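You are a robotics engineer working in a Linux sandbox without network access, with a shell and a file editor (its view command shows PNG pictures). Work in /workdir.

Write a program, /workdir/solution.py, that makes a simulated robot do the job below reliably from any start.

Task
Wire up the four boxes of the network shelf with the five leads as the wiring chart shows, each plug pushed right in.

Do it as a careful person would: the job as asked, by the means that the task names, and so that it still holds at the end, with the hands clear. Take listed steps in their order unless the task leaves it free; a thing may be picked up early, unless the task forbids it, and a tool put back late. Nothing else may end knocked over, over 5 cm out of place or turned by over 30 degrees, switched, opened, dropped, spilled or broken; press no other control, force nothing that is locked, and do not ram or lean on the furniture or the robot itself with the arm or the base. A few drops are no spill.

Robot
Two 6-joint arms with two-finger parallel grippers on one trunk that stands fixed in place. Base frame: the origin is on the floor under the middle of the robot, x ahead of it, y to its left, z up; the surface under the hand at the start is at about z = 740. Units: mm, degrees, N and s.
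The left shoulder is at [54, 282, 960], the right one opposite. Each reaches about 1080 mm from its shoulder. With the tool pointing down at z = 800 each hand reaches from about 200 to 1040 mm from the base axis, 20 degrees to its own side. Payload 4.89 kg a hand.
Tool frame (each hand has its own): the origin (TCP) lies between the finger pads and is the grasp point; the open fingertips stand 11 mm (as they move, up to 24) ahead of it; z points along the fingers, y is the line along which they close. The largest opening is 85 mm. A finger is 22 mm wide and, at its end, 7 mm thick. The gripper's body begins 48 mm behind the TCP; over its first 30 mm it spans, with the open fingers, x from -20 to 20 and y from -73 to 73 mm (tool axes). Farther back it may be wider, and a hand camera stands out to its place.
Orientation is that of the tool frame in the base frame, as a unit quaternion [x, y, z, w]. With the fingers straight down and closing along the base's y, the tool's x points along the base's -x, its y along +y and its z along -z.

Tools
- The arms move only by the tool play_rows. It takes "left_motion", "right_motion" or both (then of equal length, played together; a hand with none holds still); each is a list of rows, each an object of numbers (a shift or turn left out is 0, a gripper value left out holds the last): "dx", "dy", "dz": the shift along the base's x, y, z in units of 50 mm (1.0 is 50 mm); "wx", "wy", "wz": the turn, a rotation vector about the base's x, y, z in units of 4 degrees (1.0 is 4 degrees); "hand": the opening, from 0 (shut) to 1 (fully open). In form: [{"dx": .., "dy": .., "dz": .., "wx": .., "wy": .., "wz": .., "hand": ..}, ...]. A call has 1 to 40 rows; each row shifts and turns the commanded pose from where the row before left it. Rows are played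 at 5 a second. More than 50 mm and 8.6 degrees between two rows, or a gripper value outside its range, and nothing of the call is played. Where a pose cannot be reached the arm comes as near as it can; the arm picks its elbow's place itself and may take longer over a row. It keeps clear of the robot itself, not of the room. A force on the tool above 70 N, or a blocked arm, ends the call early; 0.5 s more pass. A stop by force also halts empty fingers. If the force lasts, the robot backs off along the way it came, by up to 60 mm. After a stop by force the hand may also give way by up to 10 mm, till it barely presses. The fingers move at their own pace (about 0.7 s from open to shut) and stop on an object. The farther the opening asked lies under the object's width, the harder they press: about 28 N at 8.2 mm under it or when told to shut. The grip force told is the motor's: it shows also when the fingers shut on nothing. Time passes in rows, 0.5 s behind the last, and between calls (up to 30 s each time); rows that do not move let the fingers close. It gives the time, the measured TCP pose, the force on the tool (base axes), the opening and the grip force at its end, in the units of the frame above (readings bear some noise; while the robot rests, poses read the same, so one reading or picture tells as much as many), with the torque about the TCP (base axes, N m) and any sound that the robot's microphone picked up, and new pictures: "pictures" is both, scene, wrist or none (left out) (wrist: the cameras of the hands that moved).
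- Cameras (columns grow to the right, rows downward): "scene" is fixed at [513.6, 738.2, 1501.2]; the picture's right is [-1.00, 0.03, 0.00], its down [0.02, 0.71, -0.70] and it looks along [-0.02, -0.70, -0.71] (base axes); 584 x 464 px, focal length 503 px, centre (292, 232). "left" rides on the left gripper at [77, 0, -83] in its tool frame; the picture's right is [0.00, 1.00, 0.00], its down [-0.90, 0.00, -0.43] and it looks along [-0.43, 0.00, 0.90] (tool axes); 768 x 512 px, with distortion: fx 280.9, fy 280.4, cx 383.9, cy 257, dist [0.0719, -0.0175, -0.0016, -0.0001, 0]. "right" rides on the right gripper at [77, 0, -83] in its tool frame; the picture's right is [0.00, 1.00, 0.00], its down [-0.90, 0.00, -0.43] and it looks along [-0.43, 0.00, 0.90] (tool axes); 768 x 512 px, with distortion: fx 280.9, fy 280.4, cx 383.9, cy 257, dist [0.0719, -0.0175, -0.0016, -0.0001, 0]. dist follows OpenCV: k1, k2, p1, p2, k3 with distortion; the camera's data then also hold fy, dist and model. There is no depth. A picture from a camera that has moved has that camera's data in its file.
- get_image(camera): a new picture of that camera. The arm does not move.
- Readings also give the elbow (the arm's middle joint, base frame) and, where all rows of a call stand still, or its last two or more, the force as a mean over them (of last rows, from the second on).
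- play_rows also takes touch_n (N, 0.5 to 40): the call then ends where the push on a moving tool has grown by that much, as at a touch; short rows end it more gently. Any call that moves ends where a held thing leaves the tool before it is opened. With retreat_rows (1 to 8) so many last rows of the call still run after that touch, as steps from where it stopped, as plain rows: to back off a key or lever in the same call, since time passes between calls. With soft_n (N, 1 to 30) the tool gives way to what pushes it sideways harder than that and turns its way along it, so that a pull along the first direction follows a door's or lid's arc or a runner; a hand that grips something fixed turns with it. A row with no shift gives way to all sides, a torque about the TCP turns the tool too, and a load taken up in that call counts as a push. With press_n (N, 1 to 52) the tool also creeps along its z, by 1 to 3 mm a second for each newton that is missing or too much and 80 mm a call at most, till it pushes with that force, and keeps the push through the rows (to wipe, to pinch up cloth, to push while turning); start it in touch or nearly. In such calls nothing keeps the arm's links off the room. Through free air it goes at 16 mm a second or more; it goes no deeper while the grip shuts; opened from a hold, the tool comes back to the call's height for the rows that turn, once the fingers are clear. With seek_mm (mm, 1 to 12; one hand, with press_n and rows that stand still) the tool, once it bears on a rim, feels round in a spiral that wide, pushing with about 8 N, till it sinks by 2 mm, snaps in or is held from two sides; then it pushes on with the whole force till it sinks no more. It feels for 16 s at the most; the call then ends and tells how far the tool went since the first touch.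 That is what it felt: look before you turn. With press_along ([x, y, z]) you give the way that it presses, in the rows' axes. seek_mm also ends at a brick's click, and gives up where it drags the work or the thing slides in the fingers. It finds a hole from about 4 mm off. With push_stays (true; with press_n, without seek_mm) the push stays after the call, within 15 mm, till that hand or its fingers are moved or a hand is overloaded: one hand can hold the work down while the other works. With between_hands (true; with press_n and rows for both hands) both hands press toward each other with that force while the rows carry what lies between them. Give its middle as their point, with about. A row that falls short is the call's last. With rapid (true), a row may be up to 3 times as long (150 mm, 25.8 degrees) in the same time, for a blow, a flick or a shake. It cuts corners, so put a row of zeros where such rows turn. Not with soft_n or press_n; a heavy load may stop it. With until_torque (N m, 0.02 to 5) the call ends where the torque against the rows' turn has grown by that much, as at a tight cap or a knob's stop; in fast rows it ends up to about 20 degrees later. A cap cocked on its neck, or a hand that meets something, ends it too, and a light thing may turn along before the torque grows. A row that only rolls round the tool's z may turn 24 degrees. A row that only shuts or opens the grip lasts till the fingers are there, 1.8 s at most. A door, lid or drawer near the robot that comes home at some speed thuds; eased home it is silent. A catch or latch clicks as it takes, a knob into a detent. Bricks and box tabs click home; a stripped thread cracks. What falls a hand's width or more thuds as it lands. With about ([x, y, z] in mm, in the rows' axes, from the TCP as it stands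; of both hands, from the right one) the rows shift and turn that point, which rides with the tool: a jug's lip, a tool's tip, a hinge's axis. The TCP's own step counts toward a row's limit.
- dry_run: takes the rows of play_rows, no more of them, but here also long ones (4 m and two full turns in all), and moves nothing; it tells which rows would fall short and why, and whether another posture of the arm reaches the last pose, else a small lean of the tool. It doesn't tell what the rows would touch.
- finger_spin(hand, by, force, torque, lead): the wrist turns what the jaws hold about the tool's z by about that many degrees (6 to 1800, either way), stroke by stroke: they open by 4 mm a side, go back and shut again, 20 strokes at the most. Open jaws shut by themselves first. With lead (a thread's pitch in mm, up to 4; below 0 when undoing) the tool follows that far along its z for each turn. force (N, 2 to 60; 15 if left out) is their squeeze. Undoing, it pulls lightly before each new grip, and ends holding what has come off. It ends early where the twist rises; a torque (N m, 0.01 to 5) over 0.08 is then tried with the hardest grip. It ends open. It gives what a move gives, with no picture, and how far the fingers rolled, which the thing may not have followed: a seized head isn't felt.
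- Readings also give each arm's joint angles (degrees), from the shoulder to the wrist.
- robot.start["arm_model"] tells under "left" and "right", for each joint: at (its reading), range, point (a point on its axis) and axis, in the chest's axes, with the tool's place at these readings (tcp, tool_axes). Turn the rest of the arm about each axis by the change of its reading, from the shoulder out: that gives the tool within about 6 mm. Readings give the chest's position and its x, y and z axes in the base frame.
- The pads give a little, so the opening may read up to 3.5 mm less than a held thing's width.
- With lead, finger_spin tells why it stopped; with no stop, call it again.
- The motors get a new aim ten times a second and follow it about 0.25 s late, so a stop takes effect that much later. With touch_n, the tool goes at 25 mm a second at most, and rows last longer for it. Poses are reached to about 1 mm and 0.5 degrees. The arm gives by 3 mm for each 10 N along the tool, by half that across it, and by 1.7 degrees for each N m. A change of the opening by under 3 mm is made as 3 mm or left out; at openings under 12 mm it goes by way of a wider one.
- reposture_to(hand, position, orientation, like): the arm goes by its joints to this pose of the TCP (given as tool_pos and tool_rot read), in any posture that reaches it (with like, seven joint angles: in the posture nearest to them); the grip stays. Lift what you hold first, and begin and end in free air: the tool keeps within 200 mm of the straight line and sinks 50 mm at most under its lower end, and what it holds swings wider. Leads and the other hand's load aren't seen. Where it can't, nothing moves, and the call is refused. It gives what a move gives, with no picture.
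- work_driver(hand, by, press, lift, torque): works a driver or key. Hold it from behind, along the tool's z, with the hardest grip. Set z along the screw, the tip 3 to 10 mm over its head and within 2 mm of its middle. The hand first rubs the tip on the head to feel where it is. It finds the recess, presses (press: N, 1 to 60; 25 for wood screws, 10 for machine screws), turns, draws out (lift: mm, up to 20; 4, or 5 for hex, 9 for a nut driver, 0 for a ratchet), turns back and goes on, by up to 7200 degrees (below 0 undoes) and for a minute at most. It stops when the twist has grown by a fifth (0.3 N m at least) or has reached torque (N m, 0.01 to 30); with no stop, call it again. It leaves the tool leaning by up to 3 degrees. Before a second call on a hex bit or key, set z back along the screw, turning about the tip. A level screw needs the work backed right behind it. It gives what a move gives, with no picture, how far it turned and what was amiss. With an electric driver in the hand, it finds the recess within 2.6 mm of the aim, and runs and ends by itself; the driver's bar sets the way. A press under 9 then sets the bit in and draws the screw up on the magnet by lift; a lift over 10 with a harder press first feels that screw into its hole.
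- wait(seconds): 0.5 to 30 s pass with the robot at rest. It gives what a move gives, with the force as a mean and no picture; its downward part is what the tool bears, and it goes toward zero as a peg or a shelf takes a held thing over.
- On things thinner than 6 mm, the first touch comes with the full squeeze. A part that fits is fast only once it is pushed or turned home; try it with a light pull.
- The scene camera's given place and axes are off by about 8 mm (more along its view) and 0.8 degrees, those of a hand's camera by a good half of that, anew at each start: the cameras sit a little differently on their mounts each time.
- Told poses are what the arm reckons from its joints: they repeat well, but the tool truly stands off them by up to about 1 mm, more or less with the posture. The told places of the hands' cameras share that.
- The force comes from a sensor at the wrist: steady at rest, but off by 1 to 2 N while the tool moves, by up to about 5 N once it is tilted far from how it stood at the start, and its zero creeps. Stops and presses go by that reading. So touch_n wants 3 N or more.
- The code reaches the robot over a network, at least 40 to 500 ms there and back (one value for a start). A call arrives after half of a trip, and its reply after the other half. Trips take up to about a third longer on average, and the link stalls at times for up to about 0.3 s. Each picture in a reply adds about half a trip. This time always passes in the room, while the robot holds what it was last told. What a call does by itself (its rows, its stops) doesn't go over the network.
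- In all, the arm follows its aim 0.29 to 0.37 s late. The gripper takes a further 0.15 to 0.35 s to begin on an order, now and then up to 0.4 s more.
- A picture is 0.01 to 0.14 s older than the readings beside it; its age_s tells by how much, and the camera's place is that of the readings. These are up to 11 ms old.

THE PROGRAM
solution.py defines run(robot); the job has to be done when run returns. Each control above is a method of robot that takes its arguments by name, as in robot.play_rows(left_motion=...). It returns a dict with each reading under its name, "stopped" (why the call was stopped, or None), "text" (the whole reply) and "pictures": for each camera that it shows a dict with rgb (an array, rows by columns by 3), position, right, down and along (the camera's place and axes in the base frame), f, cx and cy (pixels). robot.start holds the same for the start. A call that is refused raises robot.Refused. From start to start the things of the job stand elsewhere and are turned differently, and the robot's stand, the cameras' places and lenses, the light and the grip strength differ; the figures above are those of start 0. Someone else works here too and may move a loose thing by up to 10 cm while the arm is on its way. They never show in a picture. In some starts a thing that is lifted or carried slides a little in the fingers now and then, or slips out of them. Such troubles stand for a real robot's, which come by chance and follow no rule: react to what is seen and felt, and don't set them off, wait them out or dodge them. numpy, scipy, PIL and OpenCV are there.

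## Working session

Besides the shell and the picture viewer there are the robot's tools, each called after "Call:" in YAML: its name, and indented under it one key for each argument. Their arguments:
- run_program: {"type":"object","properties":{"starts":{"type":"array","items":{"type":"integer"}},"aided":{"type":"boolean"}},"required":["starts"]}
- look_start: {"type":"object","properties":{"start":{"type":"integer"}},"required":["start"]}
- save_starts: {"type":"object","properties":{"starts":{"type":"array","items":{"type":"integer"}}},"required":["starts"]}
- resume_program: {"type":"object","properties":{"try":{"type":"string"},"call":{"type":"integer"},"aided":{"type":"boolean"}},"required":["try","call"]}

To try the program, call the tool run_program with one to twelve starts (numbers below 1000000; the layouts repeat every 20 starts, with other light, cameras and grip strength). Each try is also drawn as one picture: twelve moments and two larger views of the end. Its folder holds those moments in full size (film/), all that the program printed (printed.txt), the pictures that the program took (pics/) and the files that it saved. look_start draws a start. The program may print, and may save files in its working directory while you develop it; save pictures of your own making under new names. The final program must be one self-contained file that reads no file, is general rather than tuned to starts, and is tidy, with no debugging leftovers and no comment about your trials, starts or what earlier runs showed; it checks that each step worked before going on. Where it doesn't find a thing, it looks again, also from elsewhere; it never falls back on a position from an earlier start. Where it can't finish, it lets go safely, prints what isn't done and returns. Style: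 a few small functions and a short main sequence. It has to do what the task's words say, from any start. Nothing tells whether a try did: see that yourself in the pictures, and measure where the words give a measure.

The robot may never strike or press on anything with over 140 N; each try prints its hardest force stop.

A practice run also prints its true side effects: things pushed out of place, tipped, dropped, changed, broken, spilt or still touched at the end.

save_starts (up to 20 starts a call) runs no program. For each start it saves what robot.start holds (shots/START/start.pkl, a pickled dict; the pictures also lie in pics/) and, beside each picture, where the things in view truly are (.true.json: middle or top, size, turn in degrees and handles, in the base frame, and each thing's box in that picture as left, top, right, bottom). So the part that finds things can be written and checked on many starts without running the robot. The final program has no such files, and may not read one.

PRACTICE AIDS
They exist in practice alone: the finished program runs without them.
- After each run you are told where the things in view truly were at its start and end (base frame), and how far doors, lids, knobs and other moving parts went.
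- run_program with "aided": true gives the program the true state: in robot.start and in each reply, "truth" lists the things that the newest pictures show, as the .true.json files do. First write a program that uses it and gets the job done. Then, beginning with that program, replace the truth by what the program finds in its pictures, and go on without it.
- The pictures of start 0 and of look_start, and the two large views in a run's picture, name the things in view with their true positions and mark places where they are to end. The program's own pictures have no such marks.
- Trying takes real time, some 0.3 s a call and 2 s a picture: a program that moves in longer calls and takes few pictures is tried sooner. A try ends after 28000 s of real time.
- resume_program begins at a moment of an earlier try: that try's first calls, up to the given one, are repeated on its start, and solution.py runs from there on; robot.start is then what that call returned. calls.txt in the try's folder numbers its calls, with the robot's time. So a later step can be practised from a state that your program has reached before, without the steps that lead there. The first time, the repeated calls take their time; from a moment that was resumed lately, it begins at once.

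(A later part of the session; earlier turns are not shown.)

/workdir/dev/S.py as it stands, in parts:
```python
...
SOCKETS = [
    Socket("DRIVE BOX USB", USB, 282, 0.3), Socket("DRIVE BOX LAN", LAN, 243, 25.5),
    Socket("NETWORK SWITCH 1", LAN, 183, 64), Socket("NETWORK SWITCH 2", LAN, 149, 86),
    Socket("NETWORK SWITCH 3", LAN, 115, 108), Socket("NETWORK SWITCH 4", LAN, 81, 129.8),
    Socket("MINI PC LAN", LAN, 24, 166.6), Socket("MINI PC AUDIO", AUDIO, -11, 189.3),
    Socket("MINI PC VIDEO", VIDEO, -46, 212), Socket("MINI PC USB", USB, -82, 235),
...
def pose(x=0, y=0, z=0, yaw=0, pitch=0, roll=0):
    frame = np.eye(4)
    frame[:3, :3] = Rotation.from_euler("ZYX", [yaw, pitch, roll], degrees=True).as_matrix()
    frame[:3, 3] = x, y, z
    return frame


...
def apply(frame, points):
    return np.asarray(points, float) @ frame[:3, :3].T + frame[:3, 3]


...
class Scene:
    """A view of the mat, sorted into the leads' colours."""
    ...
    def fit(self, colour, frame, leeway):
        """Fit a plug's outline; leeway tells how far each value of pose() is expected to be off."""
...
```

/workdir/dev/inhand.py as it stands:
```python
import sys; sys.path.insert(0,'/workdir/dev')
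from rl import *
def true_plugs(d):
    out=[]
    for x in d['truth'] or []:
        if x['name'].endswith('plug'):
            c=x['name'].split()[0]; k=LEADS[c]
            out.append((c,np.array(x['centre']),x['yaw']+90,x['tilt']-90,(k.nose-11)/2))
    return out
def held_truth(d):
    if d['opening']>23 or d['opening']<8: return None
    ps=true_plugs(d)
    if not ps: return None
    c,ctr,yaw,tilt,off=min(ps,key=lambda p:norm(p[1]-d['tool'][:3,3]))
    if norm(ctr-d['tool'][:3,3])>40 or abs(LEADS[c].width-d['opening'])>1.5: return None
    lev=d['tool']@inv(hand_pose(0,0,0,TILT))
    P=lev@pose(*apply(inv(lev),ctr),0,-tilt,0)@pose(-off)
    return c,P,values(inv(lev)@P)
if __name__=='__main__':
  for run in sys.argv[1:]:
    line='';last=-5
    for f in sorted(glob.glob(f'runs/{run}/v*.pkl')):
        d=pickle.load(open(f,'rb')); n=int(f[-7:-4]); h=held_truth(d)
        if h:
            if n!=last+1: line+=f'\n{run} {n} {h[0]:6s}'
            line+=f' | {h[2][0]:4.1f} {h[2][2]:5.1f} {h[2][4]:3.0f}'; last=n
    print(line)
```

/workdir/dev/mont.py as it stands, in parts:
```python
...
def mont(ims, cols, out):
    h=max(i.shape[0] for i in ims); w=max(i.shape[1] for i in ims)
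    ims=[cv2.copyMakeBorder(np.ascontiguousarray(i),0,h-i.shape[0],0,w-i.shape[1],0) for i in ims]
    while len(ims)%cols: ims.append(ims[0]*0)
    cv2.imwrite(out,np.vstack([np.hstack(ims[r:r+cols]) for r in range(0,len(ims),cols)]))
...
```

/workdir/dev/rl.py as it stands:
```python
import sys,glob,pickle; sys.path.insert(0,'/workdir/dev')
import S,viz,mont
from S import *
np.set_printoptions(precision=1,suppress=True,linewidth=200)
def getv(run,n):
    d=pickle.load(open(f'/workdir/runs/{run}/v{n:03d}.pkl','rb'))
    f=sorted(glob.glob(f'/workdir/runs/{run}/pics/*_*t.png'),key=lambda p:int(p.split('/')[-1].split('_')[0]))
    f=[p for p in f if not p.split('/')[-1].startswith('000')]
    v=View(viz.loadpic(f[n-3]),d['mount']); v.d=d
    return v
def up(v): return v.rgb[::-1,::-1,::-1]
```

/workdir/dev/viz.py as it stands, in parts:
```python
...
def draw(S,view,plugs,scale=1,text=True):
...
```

```bash
cd /workdir && cat > tmp/s1.py <<'E'
import sys; sys.path.insert(0,'/workdir/dev')
from inhand import *
W={SOCKETS[i]: c for i, c in {1: "blue", 4: "blue", 2: "yellow", 6: "yellow", 7: "green", 12: "green", 8: "red", 14: "red", 9: "white", 13: "white"}.items()}
ims=[]
for run in sorted(glob.glob('runs/009*')):
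    run=run[5:]; N=max(int(f[-7:-4]) for f in glob.glob(f'runs/{run}/v*.pkl')); out=''
    for n in (N-2,N-1,N):
        v=getv(run,n); sh=v.d['shelf']; sc=Scene(v,sh); cy=apply(inv(sh),v.position)[1]; ps=[]
        for s,c in sorted(W.items(),key=lambda t:-t[0].y):
            if abs(s.y-cy)<85:
                H=sh@pose(-14,s.y); p=sc.fit(c,H,(5,2,0,0,0,0)); ps.append(p)
                out+=f' {c[0]}{(inv(H)@p.pose)[0,3]:4.1f}/{p.match:.2f}'
        out+=' |'
        if len(ims)<6: ims.append(viz.draw(S,v,ps,2,False)[500:1000,380:1160])
    print(run[9:],out)
mont.mont(ims,2,'tmp/a.png')
E
python3 tmp/s1.py
```

```text
10  b 1.6/0.89 y 0.4/0.89 b-0.0/0.94 | y 0.7/0.85 g 1.4/0.89 r 0.7/0.91 w 0.3/0.87 | g 0.5/0.92 w 0.6/0.89 r 0.3/0.95 |
12  b 0.8/0.88 y 0.0/0.93 b-0.3/0.93 | y 0.6/0.91 g 1.2/0.89 r 0.7/0.92 w 0.1/0.88 | g 0.7/0.93 w 0.6/0.93 r 0.5/0.96 |
13  b 2.0/0.90 y 0.7/0.89 b 0.7/0.95 | y 1.6/0.88 g 2.1/0.91 r 1.2/0.93 w 1.2/0.86 | g 0.8/0.93 w 0.6/0.93 r 0.5/0.95 |
2  b 1.4/0.87 y-0.1/0.94 b-0.3/0.93 | y 0.2/0.90 g 1.0/0.90 r 0.1/0.92 w-0.0/0.88 | g 0.9/0.94 w 0.9/0.92 r 0.4/0.95 |
6  b 1.2/0.87 y-0.1/0.83 b-0.5/0.92 | y 0.3/0.86 g 0.7/0.90 r 0.1/0.92 w-0.1/0.89 | g 0.6/0.93 w 0.7/0.91 r 0.3/0.95 |
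7  b 1.0/0.88 y-0.1/0.93 b-0.5/0.95 | y-0.3/0.88 g 0.2/0.90 r-0.0/0.91 w-0.7/0.87 | g 0.9/0.93 w 0.8/0.93 r 0.6/0.95 |
8  b 2.4/0.91 y 0.0/0.93 b 1.2/0.94 | y 1.9/0.89 g 2.6/0.89 r 1.7/0.93 w 1.3/0.88 | g 1.9/0.93 w 1.6/0.93 r 1.7/0.95 |
9  b 6.5/0.94 y 4.9/0.83 b 4.5/0.92 | y 2.6/0.85 g 3.4/0.90 r 2.8/0.92 w 1.7/0.88 | g 2.0/0.93 w 1.4/0.93 r 0.7/0.94 |
```

View /workdir/tmp/a.png

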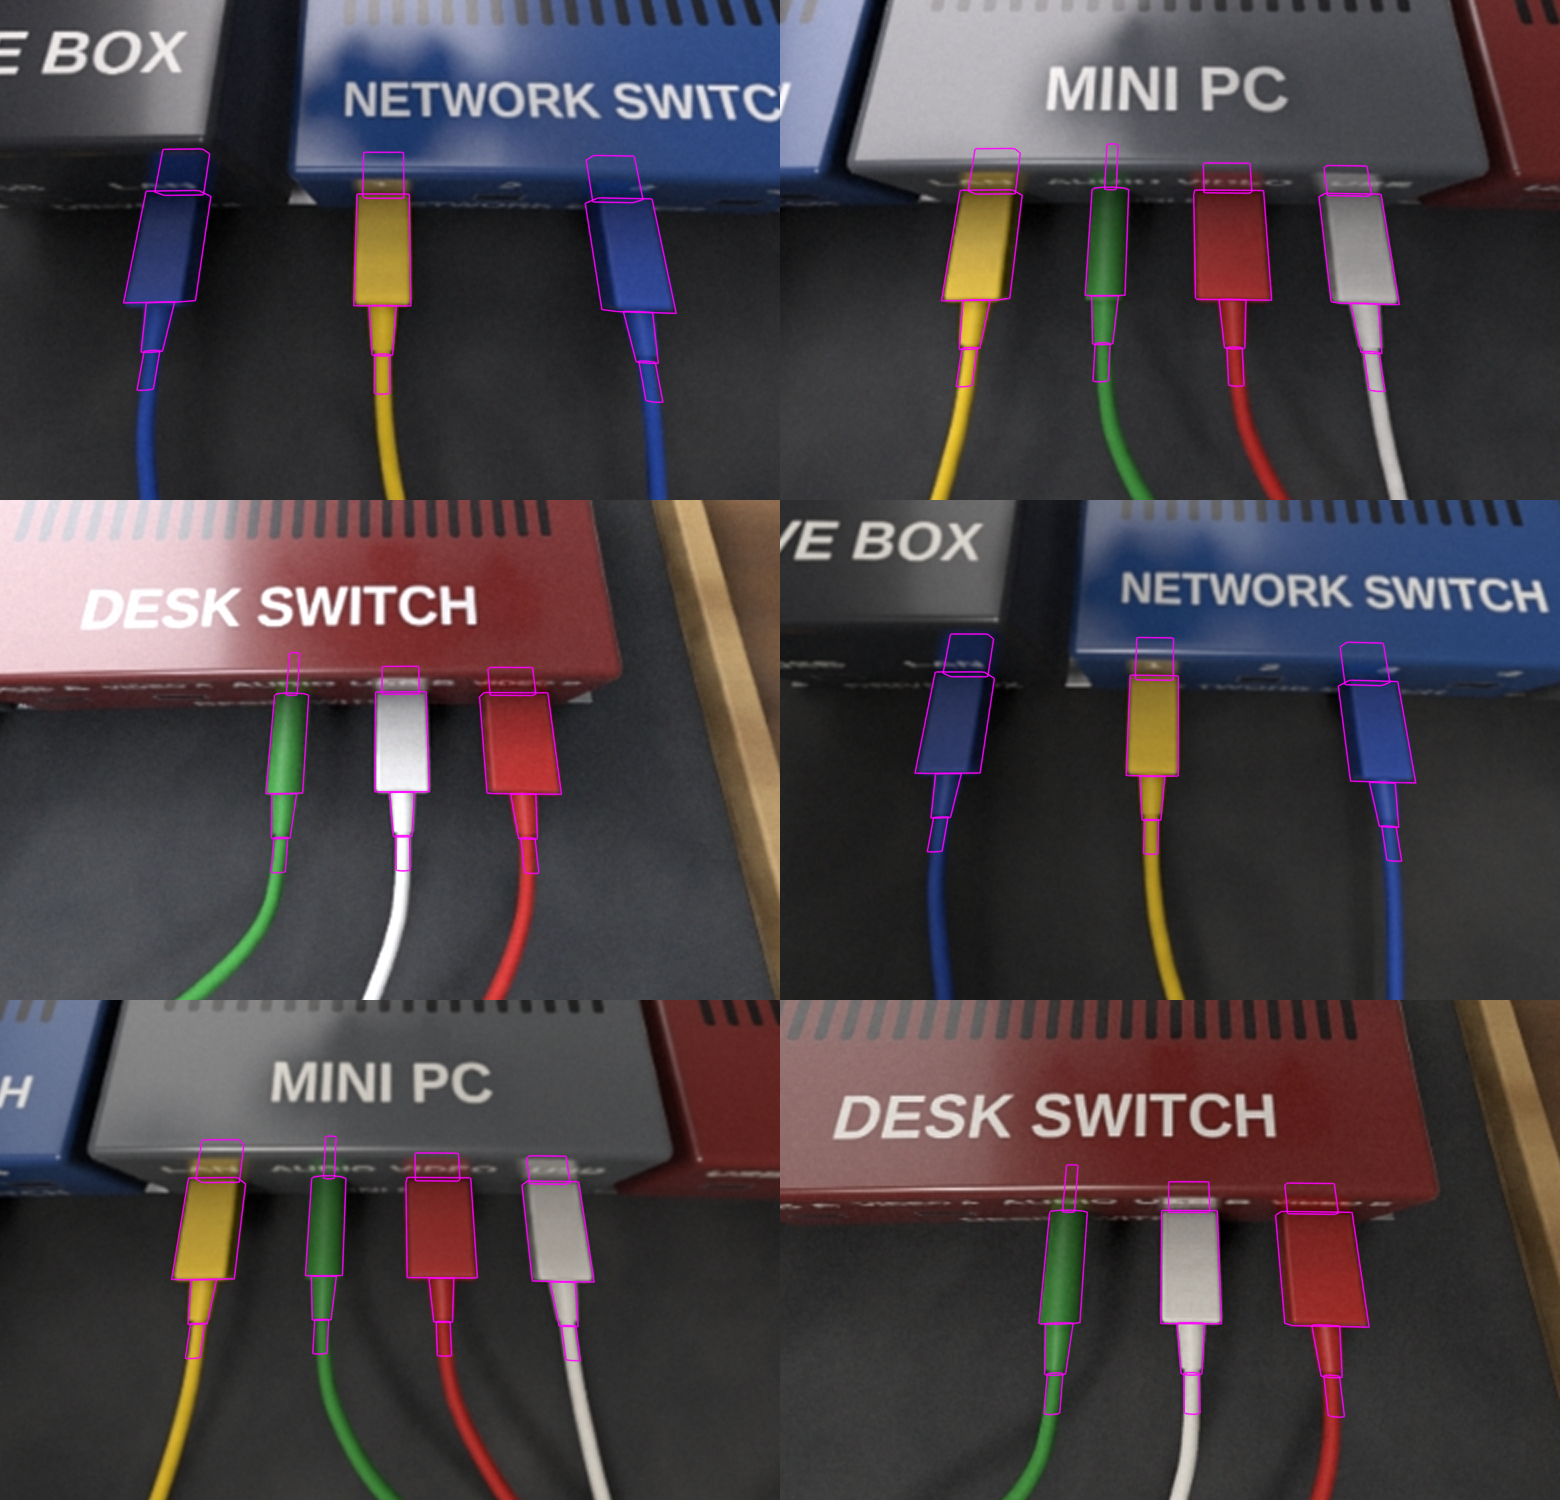

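```bash
cd /workdir; wc -l dev/p1.py dev/p2.py dev/p3.py dev/hook.py; cat dev/build.sh; cat dev/p1.py
```

```text
  322 dev/p1.py
  146 dev/p2.py
  298 dev/p3.py
   30 dev/hook.py
  796 total
cd /workdir; cat dev/p1.py dev/p2.py dev/p3.py > dev/S.py; cat dev/S.py dev/hook.py > solution.py; echo 'def trace(*a): pass' >> dev/S.py
"""Wire up the four boxes of the network shelf with the five leads, as the wiring chart shows.

Poses are 4 x 4 matrices, in mm and degrees. The shelf frame lies in the middle of the boxes'
fronts at the height of the sockets: x into the boxes, y to the left, z up. A plug's frame lies
in the middle of its body: x toward its nose, y across its wide side.
"""
from collections import namedtuple
from functools import lru_cache
from itertools import product

import cv2
import numpy as np
from numpy.linalg import inv, norm
from scipy.optimize import least_squares
from scipy.spatial.transform import Rotation

Kind = namedtuple("Kind", "width height nose nose_size rim")
LAN = Kind(15, 13, 12, (12, 8), (14.2, 10.2))
USB = Kind(16, 9, 8, (12, 4.5), (14.5, 6.6))
VIDEO = Kind(20, 11, 8, (14, 4.5), (16.4, 6.6))
AUDIO = Kind(11, 11, 13, (3.5, 3.5), (5.6, 5.6))
LEADS = {"blue": LAN, "yellow": LAN, "green": AUDIO, "red": VIDEO, "white": USB}
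HALF_BODY = 14   # half the length of a plug's body
SLEEVE = 11      # length of the sleeve between the body and the cord

# y: the place on the shelf; chart_x: the place of its symbol in the chart's drawing
Socket = namedtuple("Socket", "name kind y chart_x")
SOCKETS = [
    Socket("DRIVE BOX USB", USB, 282, 0.3), Socket("DRIVE BOX LAN", LAN, 243, 25.5),
    Socket("NETWORK SWITCH 1", LAN, 183, 64), Socket("NETWORK SWITCH 2", LAN, 149, 86),
    Socket("NETWORK SWITCH 3", LAN, 115, 108), Socket("NETWORK SWITCH 4", LAN, 81, 129.8),
    Socket("MINI PC LAN", LAN, 24, 166.6), Socket("MINI PC AUDIO", AUDIO, -11, 189.3),
    Socket("MINI PC VIDEO", VIDEO, -46, 212), Socket("MINI PC USB", USB, -82, 235),
    Socket("DESK SWITCH USB A", USB, -137, 270.7), Socket("DESK SWITCH VIDEO A", VIDEO, -173, 293.7),
    Socket("DESK SWITCH AUDIO", AUDIO, -209, 317), Socket("DESK SWITCH USB B", USB, -244, 339.8),
    Socket("DESK SWITCH VIDEO B", VIDEO, -280, 363),
]
BOXES = {"black": (217, 307, 64), "blue": (57, 207, 26), "grey": (-104, 48, 36), "red": (-303, -113, 28)}
BOX_DEPTH = 90   # BOXES: from y, to y and top in the shelf frame
PANELS = {"black": (-15.5, 42.5), "blue": (48.7, 146), "grey": (152, 249.5), "red": (255.5, 379.5)}   # in the chart
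PANEL_TOP, PANEL_BOTTOM = -47, 9.7
INKS = {"blue": (0.3, 0.42, 0.85), "yellow": (1.05, 0.98, 0.45), "green": (0.35, 0.7, 0.36),
        "red": (0.82, 0.26, 0.28), "white": (1.2, 1.2, 1.3)}   # the chart's lines, against its paper
MAT = -36.4      # height of the mat in the shelf frame
TABLE_Z, BOARD = 740, 8
TILT = 10        # the hand leans back by this much, to keep clear of the tall box
FINGER_REACH, FINGER_HALF = 24, 11
CAMERA_AT = np.array([77, 0, -83])


class GiveUp(Exception):
    """The job cannot be carried on."""


# ---------------------------------------------------------------- geometry

def pose(x=0, y=0, z=0, yaw=0, pitch=0, roll=0):
    frame = np.eye(4)
    frame[:3, :3] = Rotation.from_euler("ZYX", [yaw, pitch, roll], degrees=True).as_matrix()
    frame[:3, 3] = x, y, z
    return frame


def values(frame):
    """The arguments of pose() that give this frame."""
    return np.r_[frame[:3, 3], Rotation.from_matrix(frame[:3, :3]).as_euler("ZYX", degrees=True)]


def apply(frame, points):
    return np.asarray(points, float) @ frame[:3, :3].T + frame[:3, 3]


def shifted(frame, x=0, y=0, z=0):
    return pose(x, y, z) @ frame


def hand_pose(x, y, z, tilt=0, yaw=0, roll=0):
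    """A tool pose with the fingers down, pointing ahead by tilt."""
    return pose(x, y, z, yaw, 0, roll) @ pose(pitch=180 - tilt)


def eye_pose(x, y, z, tilt=0, yaw=0, roll=0):
    """The tool pose that brings the hand's camera to this point."""
    return hand_pose(x, y, z, tilt, yaw, roll) @ pose(*-CAMERA_AT)


def grid(xs, ys):
    return np.stack(np.meshgrid(xs, ys), -1).astype(float)


def level_grid(xs, ys, z):
    points = grid(xs, ys)
    return np.dstack([points, np.full(points.shape[:2], z)])


# ---------------------------------------------------------------- pictures

class View:
    """A picture with its camera; mount is the camera's error on the hand (shift and turn)."""

    def __init__(self, picture, mount=np.zeros(6)):
        self.picture = picture
        self.rgb = picture["rgb"]
        told = np.array([picture["right"], picture["down"], picture["along"]], float)
        self.position = picture["position"] + mount[:3] @ told
        self.axes = Rotation.from_rotvec(mount[3:], degrees=True).as_matrix() @ told
        # OpenCV counts pixels from their middles.
        self.matrix = np.array([[picture["f"], 0, picture["cx"] - 0.5],
                                [0, picture.get("fy", picture["f"]), picture["cy"] - 0.5], [0, 0, 1]])
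        self.dist = np.array(picture.get("dist", np.zeros(5)), float)

    def project(self, points):
        """Pixels of base-frame points; those far out of the field land outside the picture."""
        local = (np.asarray(points, float) - self.position) @ self.axes.T
        depth = np.maximum(local[..., 2], np.hypot(local[..., 0], local[..., 1]) / 1.9 + 1e-6)
        x, y = local[..., 0] / depth, local[..., 1] / depth
        k1, k2, p1, p2, k3 = self.dist
        r2 = x * x + y * y
        gain = 1 + r2 * (k1 + r2 * (k2 + r2 * k3))
        bent = np.stack([x * gain + 2 * p1 * x * y + p2 * (r2 + 2 * x * x),
                         y * gain + 2 * p2 * x * y + p1 * (r2 + 2 * y * y)], -1)
        return bent * self.matrix.diagonal()[:2] + self.matrix[:2, 2]

    def flatten(self, pixels):
        """Pixels freed of the lens, as points on the plane one unit before the camera."""
        return cv2.undistortPoints(np.reshape(pixels, (-1, 1, 2)).astype(float), self.matrix, self.dist)[:, 0]

    def rays(self, pixels):
        flat = self.flatten(pixels)
        return np.c_[flat, np.ones(len(flat))] @ self.axes

    def sees(self, points, margin=0):
        pixels = self.project(points)
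        return np.all((pixels > margin) & (pixels < np.array(self.rgb.shape[1::-1]) - margin), -1)

    def sample(self, image, points, how=cv2.INTER_LINEAR):
        """The values of an image of this view at a 2-D grid of base-frame points."""
        return cv2.remap(image, self.project(points).astype(np.float32), None, how)


def ramp(value, low, high):
    return np.clip((value - low) / (high - low), 0, 1).astype(np.float32)


def colour_maps(rgb, grey):
    """How surely each pixel has each lead's colour; grey is the look of a neutral background."""
    r, g, b = np.moveaxis(rgb * (np.mean(grey) / np.asarray(grey)), -1, 0)
    top, low = np.maximum(np.maximum(r, g), b), np.minimum(np.minimum(r, g), b)
    scale = top + 0.4 * np.mean(grey)
    return {"red": ramp((r - np.maximum(g, b)) / scale, 0.28, 0.46),
            "green": ramp((g - np.maximum(r, b)) / scale, 0.10, 0.28),
            "blue": ramp((b - np.maximum(r, g)) / scale, 0.12, 0.30),
            "yellow": ramp((np.minimum(r, g) - b) / scale, 0.28, 0.46),
            "white": ramp(low / np.mean(grey), 1.5, 2.3) * ramp(low / (top + 1), 0.6, 0.75)}


def peak(scores):
    """The best score and its place (column, row), to a fraction of a pixel; 0 at the border."""
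    _, best, _, (col, row) = cv2.minMaxLoc(scores)
    if not (0 < col < scores.shape[1] - 1 and 0 < row < scores.shape[0] - 1):
        return 0.0, np.array([col, row], float)
    near = np.array([scores[row, col - 1:col + 2], scores[row - 1:row + 2, col]])
    return best, [col, row] + 0.5 * (near[:, 0] - near[:, 2]) / (near @ [1, -2, 1] - 1e-9)


# ---------------------------------------------------------------- the shelf

def rough_shelf(view):
    """The shelf's pose to a centimetre, from the feet of its blue and its red box; None if not in view."""
    cell, height = 4, TABLE_Z + BOARD
    xs, ys = np.arange(300, 1100, cell), np.arange(-700, 700, cell)
    maps = colour_maps(view.rgb.astype(np.float32), np.full(3, 40.0))
    local = level_grid(np.arange(-120, 121, cell), np.arange(-360, 361, cell), 0)
    best, found = 0.45, None
    for yaw in range(-20, 21, 2):
        x, y, _ = np.moveaxis(apply(pose(yaw=-yaw), local), -1, 0)
        score = 0
        for colour in ("blue", "red"):
            low, high, _ = BOXES[colour]
            inside = (x > 8) & (x < 28) & (y > low) & (y < high)
            around = (x > -22) & (x < 28) & (y > low - 25) & (y < high + 25) & ~inside
            kernel = (inside / inside.sum() - around / around.sum()).astype(np.float32)
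            seen = view.sample(maps[colour], level_grid(xs, ys, height))
            score = score + cv2.filter2D(seen, -1, kernel, borderType=cv2.BORDER_CONSTANT) / 2
        _, value, _, (col, row) = cv2.minMaxLoc(score)
        if value > best:
            best, found = value, pose(xs[col], ys[row], height - MAT, yaw)
    trace("rough", round(best, 2), None if found is None else values(found)[:4])
    return found


def edges(image, scale):
    return cv2.GaussianBlur(image, (0, 0), 0.35 * scale) - cv2.GaussianBlur(image, (0, 0), scale)


def rim_pattern(kind, scale):
    """How the light rim round a dark socket looks, at scale pixels a mm."""
    half = np.array(kind.rim) / 2
    spots = grid(*[np.arange(-round((h + 2.5) * scale), round((h + 2.5) * scale) + 1) / scale for h in half])
    outside = norm(spots, axis=-1) - half[0] if kind == AUDIO else (abs(spots) - half).max(-1)
    return edges((np.exp(-outside ** 2 / 0.32) - 0.3 * ramp(-outside, -0.5, 0.5)).astype(np.float32), scale)


def rim_scores(view, shelf, socket, reach, scale):
    """How well a socket's rim matches at each shift along y and z, up to reach mm either way."""
    pattern = rim_pattern(socket.kind, scale)
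    spots = grid(*[np.arange(-(n // 2) - reach * scale, n // 2 + reach * scale + 1) / scale
                   for n in pattern.shape[::-1]])
    points = apply(shelf, np.dstack([np.zeros(spots.shape[:2]), spots + [socket.y, 0]]))
    patch = cv2.cvtColor(view.sample(view.rgb, points, cv2.INTER_CUBIC), cv2.COLOR_RGB2GRAY)
    return cv2.matchTemplate(edges(np.log(patch.astype(np.float32) + 15), scale), pattern, cv2.TM_CCOEFF_NORMED)


def match_row(view, shelf, reach):
    """Shift the shelf in the plane of its front so that its sockets match; gives score and pose."""
    scale = 2
    seen = [s for s in SOCKETS if view.sees(apply(shelf, [0, s.y, 0]), 25)]
    if not seen:
        return 0.0, shelf
    score, place = peak(sum(np.maximum(rim_scores(view, shelf, s, reach, scale), 0) ** 2 for s in seen))
    return score, shelf @ pose(0, *(place / scale - reach))


def search_row(view, shelf):
    """Turn a rough pose of the shelf into one that matches its sockets in this view."""
    middle = apply(inv(shelf), view.position)[1]
    for depths, yaws, reach in ((range(-24, 25, 6), range(-6, 7, 3), 24), (range(-4, 5, 2), (-1.5, 0, 1.5), 6)):
        shelf = max((match_row(view, shelf @ pose(depth, middle, 0, yaw) @ pose(y=-middle), reach)
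                     for depth in depths for yaw in yaws), key=lambda match: match[0])[1]
    return shelf


def find_sockets(view, shelf, reach):
    """The free sockets that show clearly, each with the pixel of its middle."""
    scale, found = 4, []
    shelf = match_row(view, shelf, reach)[1]
    for socket in SOCKETS:
        if view.sees(apply(shelf, [0, socket.y, 0]), 25):
            score, place = peak(rim_scores(view, shelf, socket, 2, scale))
            if score > 0.55:
                found.append((socket, view.project(apply(shelf, [0, *(place / scale - 2 + [socket.y, 0])]))))
    return found


def fit_shelf(pictures, shelf, mount, leeway):
    """Fit the shelf's pose and the camera's mount to the sockets in the pictures.

    leeway tells how far x, y, z, yaw and the mount's six values are expected to be off.
    Gives the pose, the mount, and for each picture the number of sockets that agree with them.
    """
    start, leeway = np.r_[values(shelf)[:4], mount], np.array(leeway, float)
    fitted = start
    for reach in (12, 4):
        marks = [find_sockets(View(p, fitted[4:]), pose(*fitted[:4]), reach) for p in pictures]

        def misses(v):
            views = [View(p, v[4:]) for p in pictures]
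            return [(view.project(apply(pose(*v[:4]), [[0, s.y, 0] for s, _ in found])) - [px for _, px in found])
                    if found else np.zeros((0, 2)) for view, found in zip(views, marks)]

        fitted = least_squares(lambda v: np.r_[np.concatenate(misses(v)).ravel(), 0.3 * (v - start) / leeway],
                               fitted, loss="soft_l1", f_scale=0.5, x_scale=np.minimum(leeway, 1)).x
    return pose(*fitted[:4]), fitted[4:], [int((norm(m, axis=1) < 1.2).sum()) for m in misses(fitted)]


# ---------------------------------------------------------------- the chart

def panel_corners(view, colour_map):
    """For each large patch of a colour, its corners in the chart's order, as flattened pixels."""
    solid = cv2.morphologyEx((colour_map > 0.3).astype(np.uint8), cv2.MORPH_CLOSE, np.ones((3, 3)))
    for outline in cv2.findContours(solid, cv2.RETR_EXTERNAL, cv2.CHAIN_APPROX_NONE)[0]:
        patch = cv2.drawContours(np.zeros_like(solid), [outline], 0, 1, -1)
        rows, cols = np.nonzero(cv2.morphologyEx(patch, cv2.MORPH_OPEN, np.ones((7, 7))))
        if len(rows) > 600:
            flat = view.flatten(np.c_[cols, rows])
            # The hand's camera shows things upside down.
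            yield flat[np.argmax(flat @ [[1, -1, -1, 1], [1, 1, -1, -1]], axis=0)]


def chart_patch(view, warp, xs, ys):
    """A part of the chart's drawing, seen squarely."""
    flat = cv2.perspectiveTransform(grid(xs, ys), warp)
    points = np.dstack([flat, np.ones(flat.shape[:2])]) @ view.axes + view.position
    return view.sample(view.rgb, points).astype(np.float32)


def chart_warps(view):
    """Ways to lay the chart's drawing over the picture so that its four dark panels match."""
    maps = colour_maps(view.rgb.astype(np.float32), np.full(3, 40.0))
    xs, ys = np.arange(-30, 396, 0.5), np.arange(-56, 40, 0.5)
    cells = np.array([[0.5, 0, xs[0]], [0, 0.5, ys[0]], [0, 0, 1]])
    panels = np.outer((ys > PANEL_TOP) & (ys < PANEL_BOTTOM), sum((xs > a) & (xs < b) for a, b in PANELS.values()))
    drawn = np.array([[[a, PANEL_TOP], [b, PANEL_TOP], [b, PANEL_BOTTOM], [a, PANEL_BOTTOM]]
                      for a, b in (PANELS["blue"], PANELS["red"])]).reshape(-1, 2)
    for blue, red in product(panel_corners(view, maps["blue"]), panel_corners(view, maps["red"])):
        try:
            warp = cv2.findHomography(drawn, np.r_[blue, red])[0]
            light = cv2.morphologyEx(chart_patch(view, warp, xs, ys).mean(2), cv2.MORPH_OPEN, np.ones((9, 9)))
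            score, change = cv2.findTransformECC(panels.astype(np.float32), -np.log(light + 60), np.eye(3, dtype=np.float32),
                                                 cv2.MOTION_HOMOGRAPHY, (3, 80, 1e-5), None, 9)
        except cv2.error:
            continue
        if score > 0.55:
            yield warp @ cells @ change @ inv(cells)


def read_chart(view):
    """Which colour of lead the chart draws to each socket; None unless the reading is clear."""
    for warp in chart_warps(view):
        stubs = {}
        for socket in SOCKETS:
            paper = np.median(chart_patch(view, warp, socket.chart_x + np.arange(-12, 12), np.arange(12, 50)), (0, 1))
            stubs[socket] = chart_patch(view, warp, socket.chart_x + np.arange(-3, 3.1, 0.5), np.arange(1, 15)) / (paper + 1)
        wiring = {}
        for colour, ink in INKS.items():
            misses = {s: (norm(stubs[s] - ink, axis=2) ** 2).mean(0).min() ** 0.5 for s in SOCKETS}
            first, second, third = sorted(SOCKETS, key=misses.get)[:3]
            if misses[second] < 0.7 * misses[third] and first.kind == second.kind == LEADS[colour]:
                wiring[first] = wiring[second] = colour
        if len(wiring) == 2 * len(LEADS):
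            return wiring
    return None
```

```bash
cd /workdir; cat dev/p2.py
```

```text
# ---------------------------------------------------------------- the plugs

Plug = namedtuple("Plug", "colour pose match")


def ring(x, width, height, is_round):
    if is_round:
        turn = np.arange(10) * np.pi / 5
        return np.c_[np.full(10, x), width / 2 * np.cos(turn), height / 2 * np.sin(turn)]
    return np.array([[x, a * (width / 2 - cut), b * (height / 2 - 0.7 + cut)]
                     for a in (1, -1) for b in (1, -1) for cut in (0, 0.7)])


def plug_parts(kind):
    """The corners of a plug's convex parts: body, sleeve, start of the cord and nose."""
    size, is_round, tail = (kind.width, kind.height), kind == AUDIO, -HALF_BODY - SLEEVE
    return [np.r_[ring(HALF_BODY - 0.2, *size, is_round), ring(0.2 - HALF_BODY, *size, is_round)],
            np.r_[ring(-HALF_BODY, 7.4, 7.4, True), ring(tail, 5.4, 5.4, True)],
            np.r_[ring(tail, 4, 4, True), ring(tail - 8, 4, 4, True)],
            np.r_[ring(HALF_BODY, *kind.nose_size, is_round), ring(HALF_BODY + kind.nose, *kind.nose_size, is_round)]]


def outside(view, corners, pixels):
    """How far pixels lie outside the outline of a convex part (below 0 within it)."""
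    hull = cv2.convexHull(view.project(corners).astype(np.float32), returnPoints=False)[:, 0]
    hull = view.project(corners[hull])
    sides = np.roll(hull, -1, 0) - hull
    normals = sides[:, ::-1] * [1, -1] / (norm(sides, axis=1, keepdims=True) + 1e-9)
    return (pixels @ normals.T - (hull * normals).sum(1)).max(1)


class Scene:
    """A view of the mat, sorted into the leads' colours."""

    def __init__(self, view, shelf):
        self.view, self.shelf = view, shelf
        points = apply(shelf, level_grid(np.arange(-220, -20, 4), np.arange(-330, 331, 4), MAT))
        shown = view.sees(points, 2) & (view.project(points)[..., 1] < view.picture["cy"])
        grey = np.median(view.sample(view.rgb, points)[shown], 0) if shown.any() else np.full(3, 50.0)
        self.maps = colour_maps(cv2.GaussianBlur(view.rgb.astype(np.float32), (0, 0), 0.5), np.maximum(grey, 10))

    def before_box(self, pixels, colour):
        """Which pixels have a box behind them that may look like a lead of this colour."""
        local = inv(self.shelf)
        eye, rays = apply(local, self.view.position), self.view.rays(pixels) @ local[:3, :3].T
        hits = eye + rays * ((MAT - eye[2]) / np.minimum(rays[:, 2], -1e-3))[:, None]
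        if colour not in PANELS:
            return np.zeros(len(pixels), bool)
        at_front = eye[1] - eye[0] * rays[:, 1] / np.maximum(rays[:, 0], 1e-3)
        return (hits[:, 0] > -2) & (at_front > BOXES[colour][0] - 25) & (at_front < BOXES[colour][1] + 25)

    def patch(self, colour, frame, margin):
        """Pixels round a plug at this pose, their share of its colour, and the trust in each."""
        view, parts = self.view, plug_parts(LEADS[colour])
        corners = apply(frame, np.r_[parts[0], parts[1]])
        margin = margin * view.matrix[0, 0] / norm(frame[:3, 3] - view.position)
        spots = view.project(corners)
        low = np.maximum(spots.min(0) - margin, 0).astype(int)
        high = np.minimum(spots.max(0) + margin + 1, view.rgb.shape[1::-1]).astype(int)
        pixels = grid(np.arange(low[0], high[0]), np.arange(low[1], high[1])).reshape(-1, 2)
        pixels = pixels[outside(view, corners, pixels) < margin]
        if not len(pixels):
            return pixels, np.zeros(0), np.zeros(0)
        cols, rows = pixels.T.astype(int)
        others = np.max([m[rows, cols] for c, m in self.maps.items() if c != colour], axis=0)
        own = self.maps[colour][rows, cols]
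        trust = np.where(self.before_box(pixels, colour), 0, 1 - others * (1 - own))
        if colour == "white":   # the metal nose may shine white
            trust *= outside(view, apply(frame, parts[3]), pixels) > 1
        return pixels, own, trust

    def drawn(self, colour, frame, pixels):
        """How much of each pixel a plug at this pose would cover."""
        gaps = [outside(self.view, apply(frame, part), pixels) for part in plug_parts(LEADS[colour])[:3]]
        return np.clip(0.6 - np.min(gaps, axis=0) / 2, 0, 1)

    def match(self, colour, frame):
        """How well the picture shows a plug at this pose: the overlap of outlines, from 0 to 1."""
        pixels, own, trust = self.patch(colour, frame, 4)
        drawn = self.drawn(colour, frame, pixels)
        return (trust * np.minimum(own, drawn)).sum() / max((trust * np.maximum(own, drawn)).sum(), 0.3 * drawn.sum(), 1)

    def fit(self, colour, frame, leeway):
        """Fit a plug's outline; leeway tells how far each value of pose() is expected to be off."""
        leeway = np.array(leeway, float)
        free = np.flatnonzero(leeway)
        nudges = np.diag([0.2, 0.2, 0.2, 0.7, 0.7, 0.7])[free]
        change = np.zeros(6)
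        for margin in (7, 4):
            pixels, own, trust = self.patch(colour, frame @ pose(*change), margin)

            def misses(c):
                return np.r_[trust * (self.drawn(colour, frame @ pose(*c), pixels) - own), 2 * c[free] / leeway[free]]

            now = misses(change)
            for _ in range(8):
                slopes = np.array([misses(change + nudge) - now for nudge in nudges]).T
                step = -np.linalg.lstsq(slopes, now, rcond=None)[0] @ nudges
                trials = [(misses(change + gain * step), change + gain * step) for gain in (0.4, 1, 2.5)]
                miss, better = min(trials, key=lambda trial: norm(trial[0]))
                if norm(miss) > 0.999 * norm(now):
                    break
                now, change = miss, better
        frame = frame @ pose(*change)
        return Plug(colour, frame, self.match(colour, frame))

    def erase(self, colour, frame):
        """Take a plug that is accounted for out of its colour's map."""
        for part in plug_parts(LEADS[colour])[:3]:
            hull = cv2.convexHull(np.round(self.view.project(apply(frame, part))).astype(np.int32))
            cv2.fillConvexPoly(self.maps[colour], hull, 0)
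            cv2.polylines(self.maps[colour], [hull], True, 0, 3)

    def fit_lying(self, colour, spot):
        """The plug that lies on the mat at about this place (x, y in the shelf frame)."""
        kind = LEADS[colour]
        guesses = [self.shelf @ pose(*spot, MAT + kind.height / 2, yaw) for yaw in range(0, 360, 20)]
        guesses.sort(key=lambda guess: -self.match(colour, guess))
        ahead = guesses[0]
        fits = [self.fit(colour, guess, (8, 8, 0, 25, 0, 0)) for guess in (ahead, ahead @ pose(yaw=180))]
        flat = max(fits, key=lambda plug: plug.match)
        if kind != AUDIO:
            upright = self.fit(colour, flat.pose @ pose(z=(kind.width - kind.height) / 2, roll=90), (8, 0, 8, 0, 25, 0))
            if upright.match > flat.match + 0.02:
                return upright
        return flat

    def spots(self, colour, xs, ys):
        """Places on the mat where this colour is thicker than a cord, the likeliest first."""
        points = apply(self.shelf, level_grid(xs, ys, MAT + LEADS[colour].height / 2))
        own, every = (cv2.GaussianBlur(self.view.sample(m, points), (0, 0), 4)
                      for m in (self.maps[colour], np.max(list(self.maps.values()), axis=0)))
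        thick = cv2.GaussianBlur(own + 0.6 * (every - own), (0, 0), 2) * (own > 0.35)
        rows, cols = np.nonzero((thick == cv2.dilate(thick, np.ones((21, 21)))) & (thick > 0.5))
        return [(xs[cols[i]], ys[rows[i]]) for i in np.argsort(-thick[rows, cols])]

    def loose_plugs(self, colour, xs=np.arange(-300, -8), ys=np.arange(-440, 440)):
        """The plugs of a colour that lie within these bounds of the shelf frame, the clearest first."""
        found = []
        for spot in self.spots(colour, xs, ys)[:5]:
            plug = self.fit_lying(colour, spot)
            if plug.match > 0.6 and all(norm((plug.pose - p.pose)[:3, 3]) > 10 for p in found):
                found.append(plug)
        return sorted(found, key=lambda plug: -plug.match)
```

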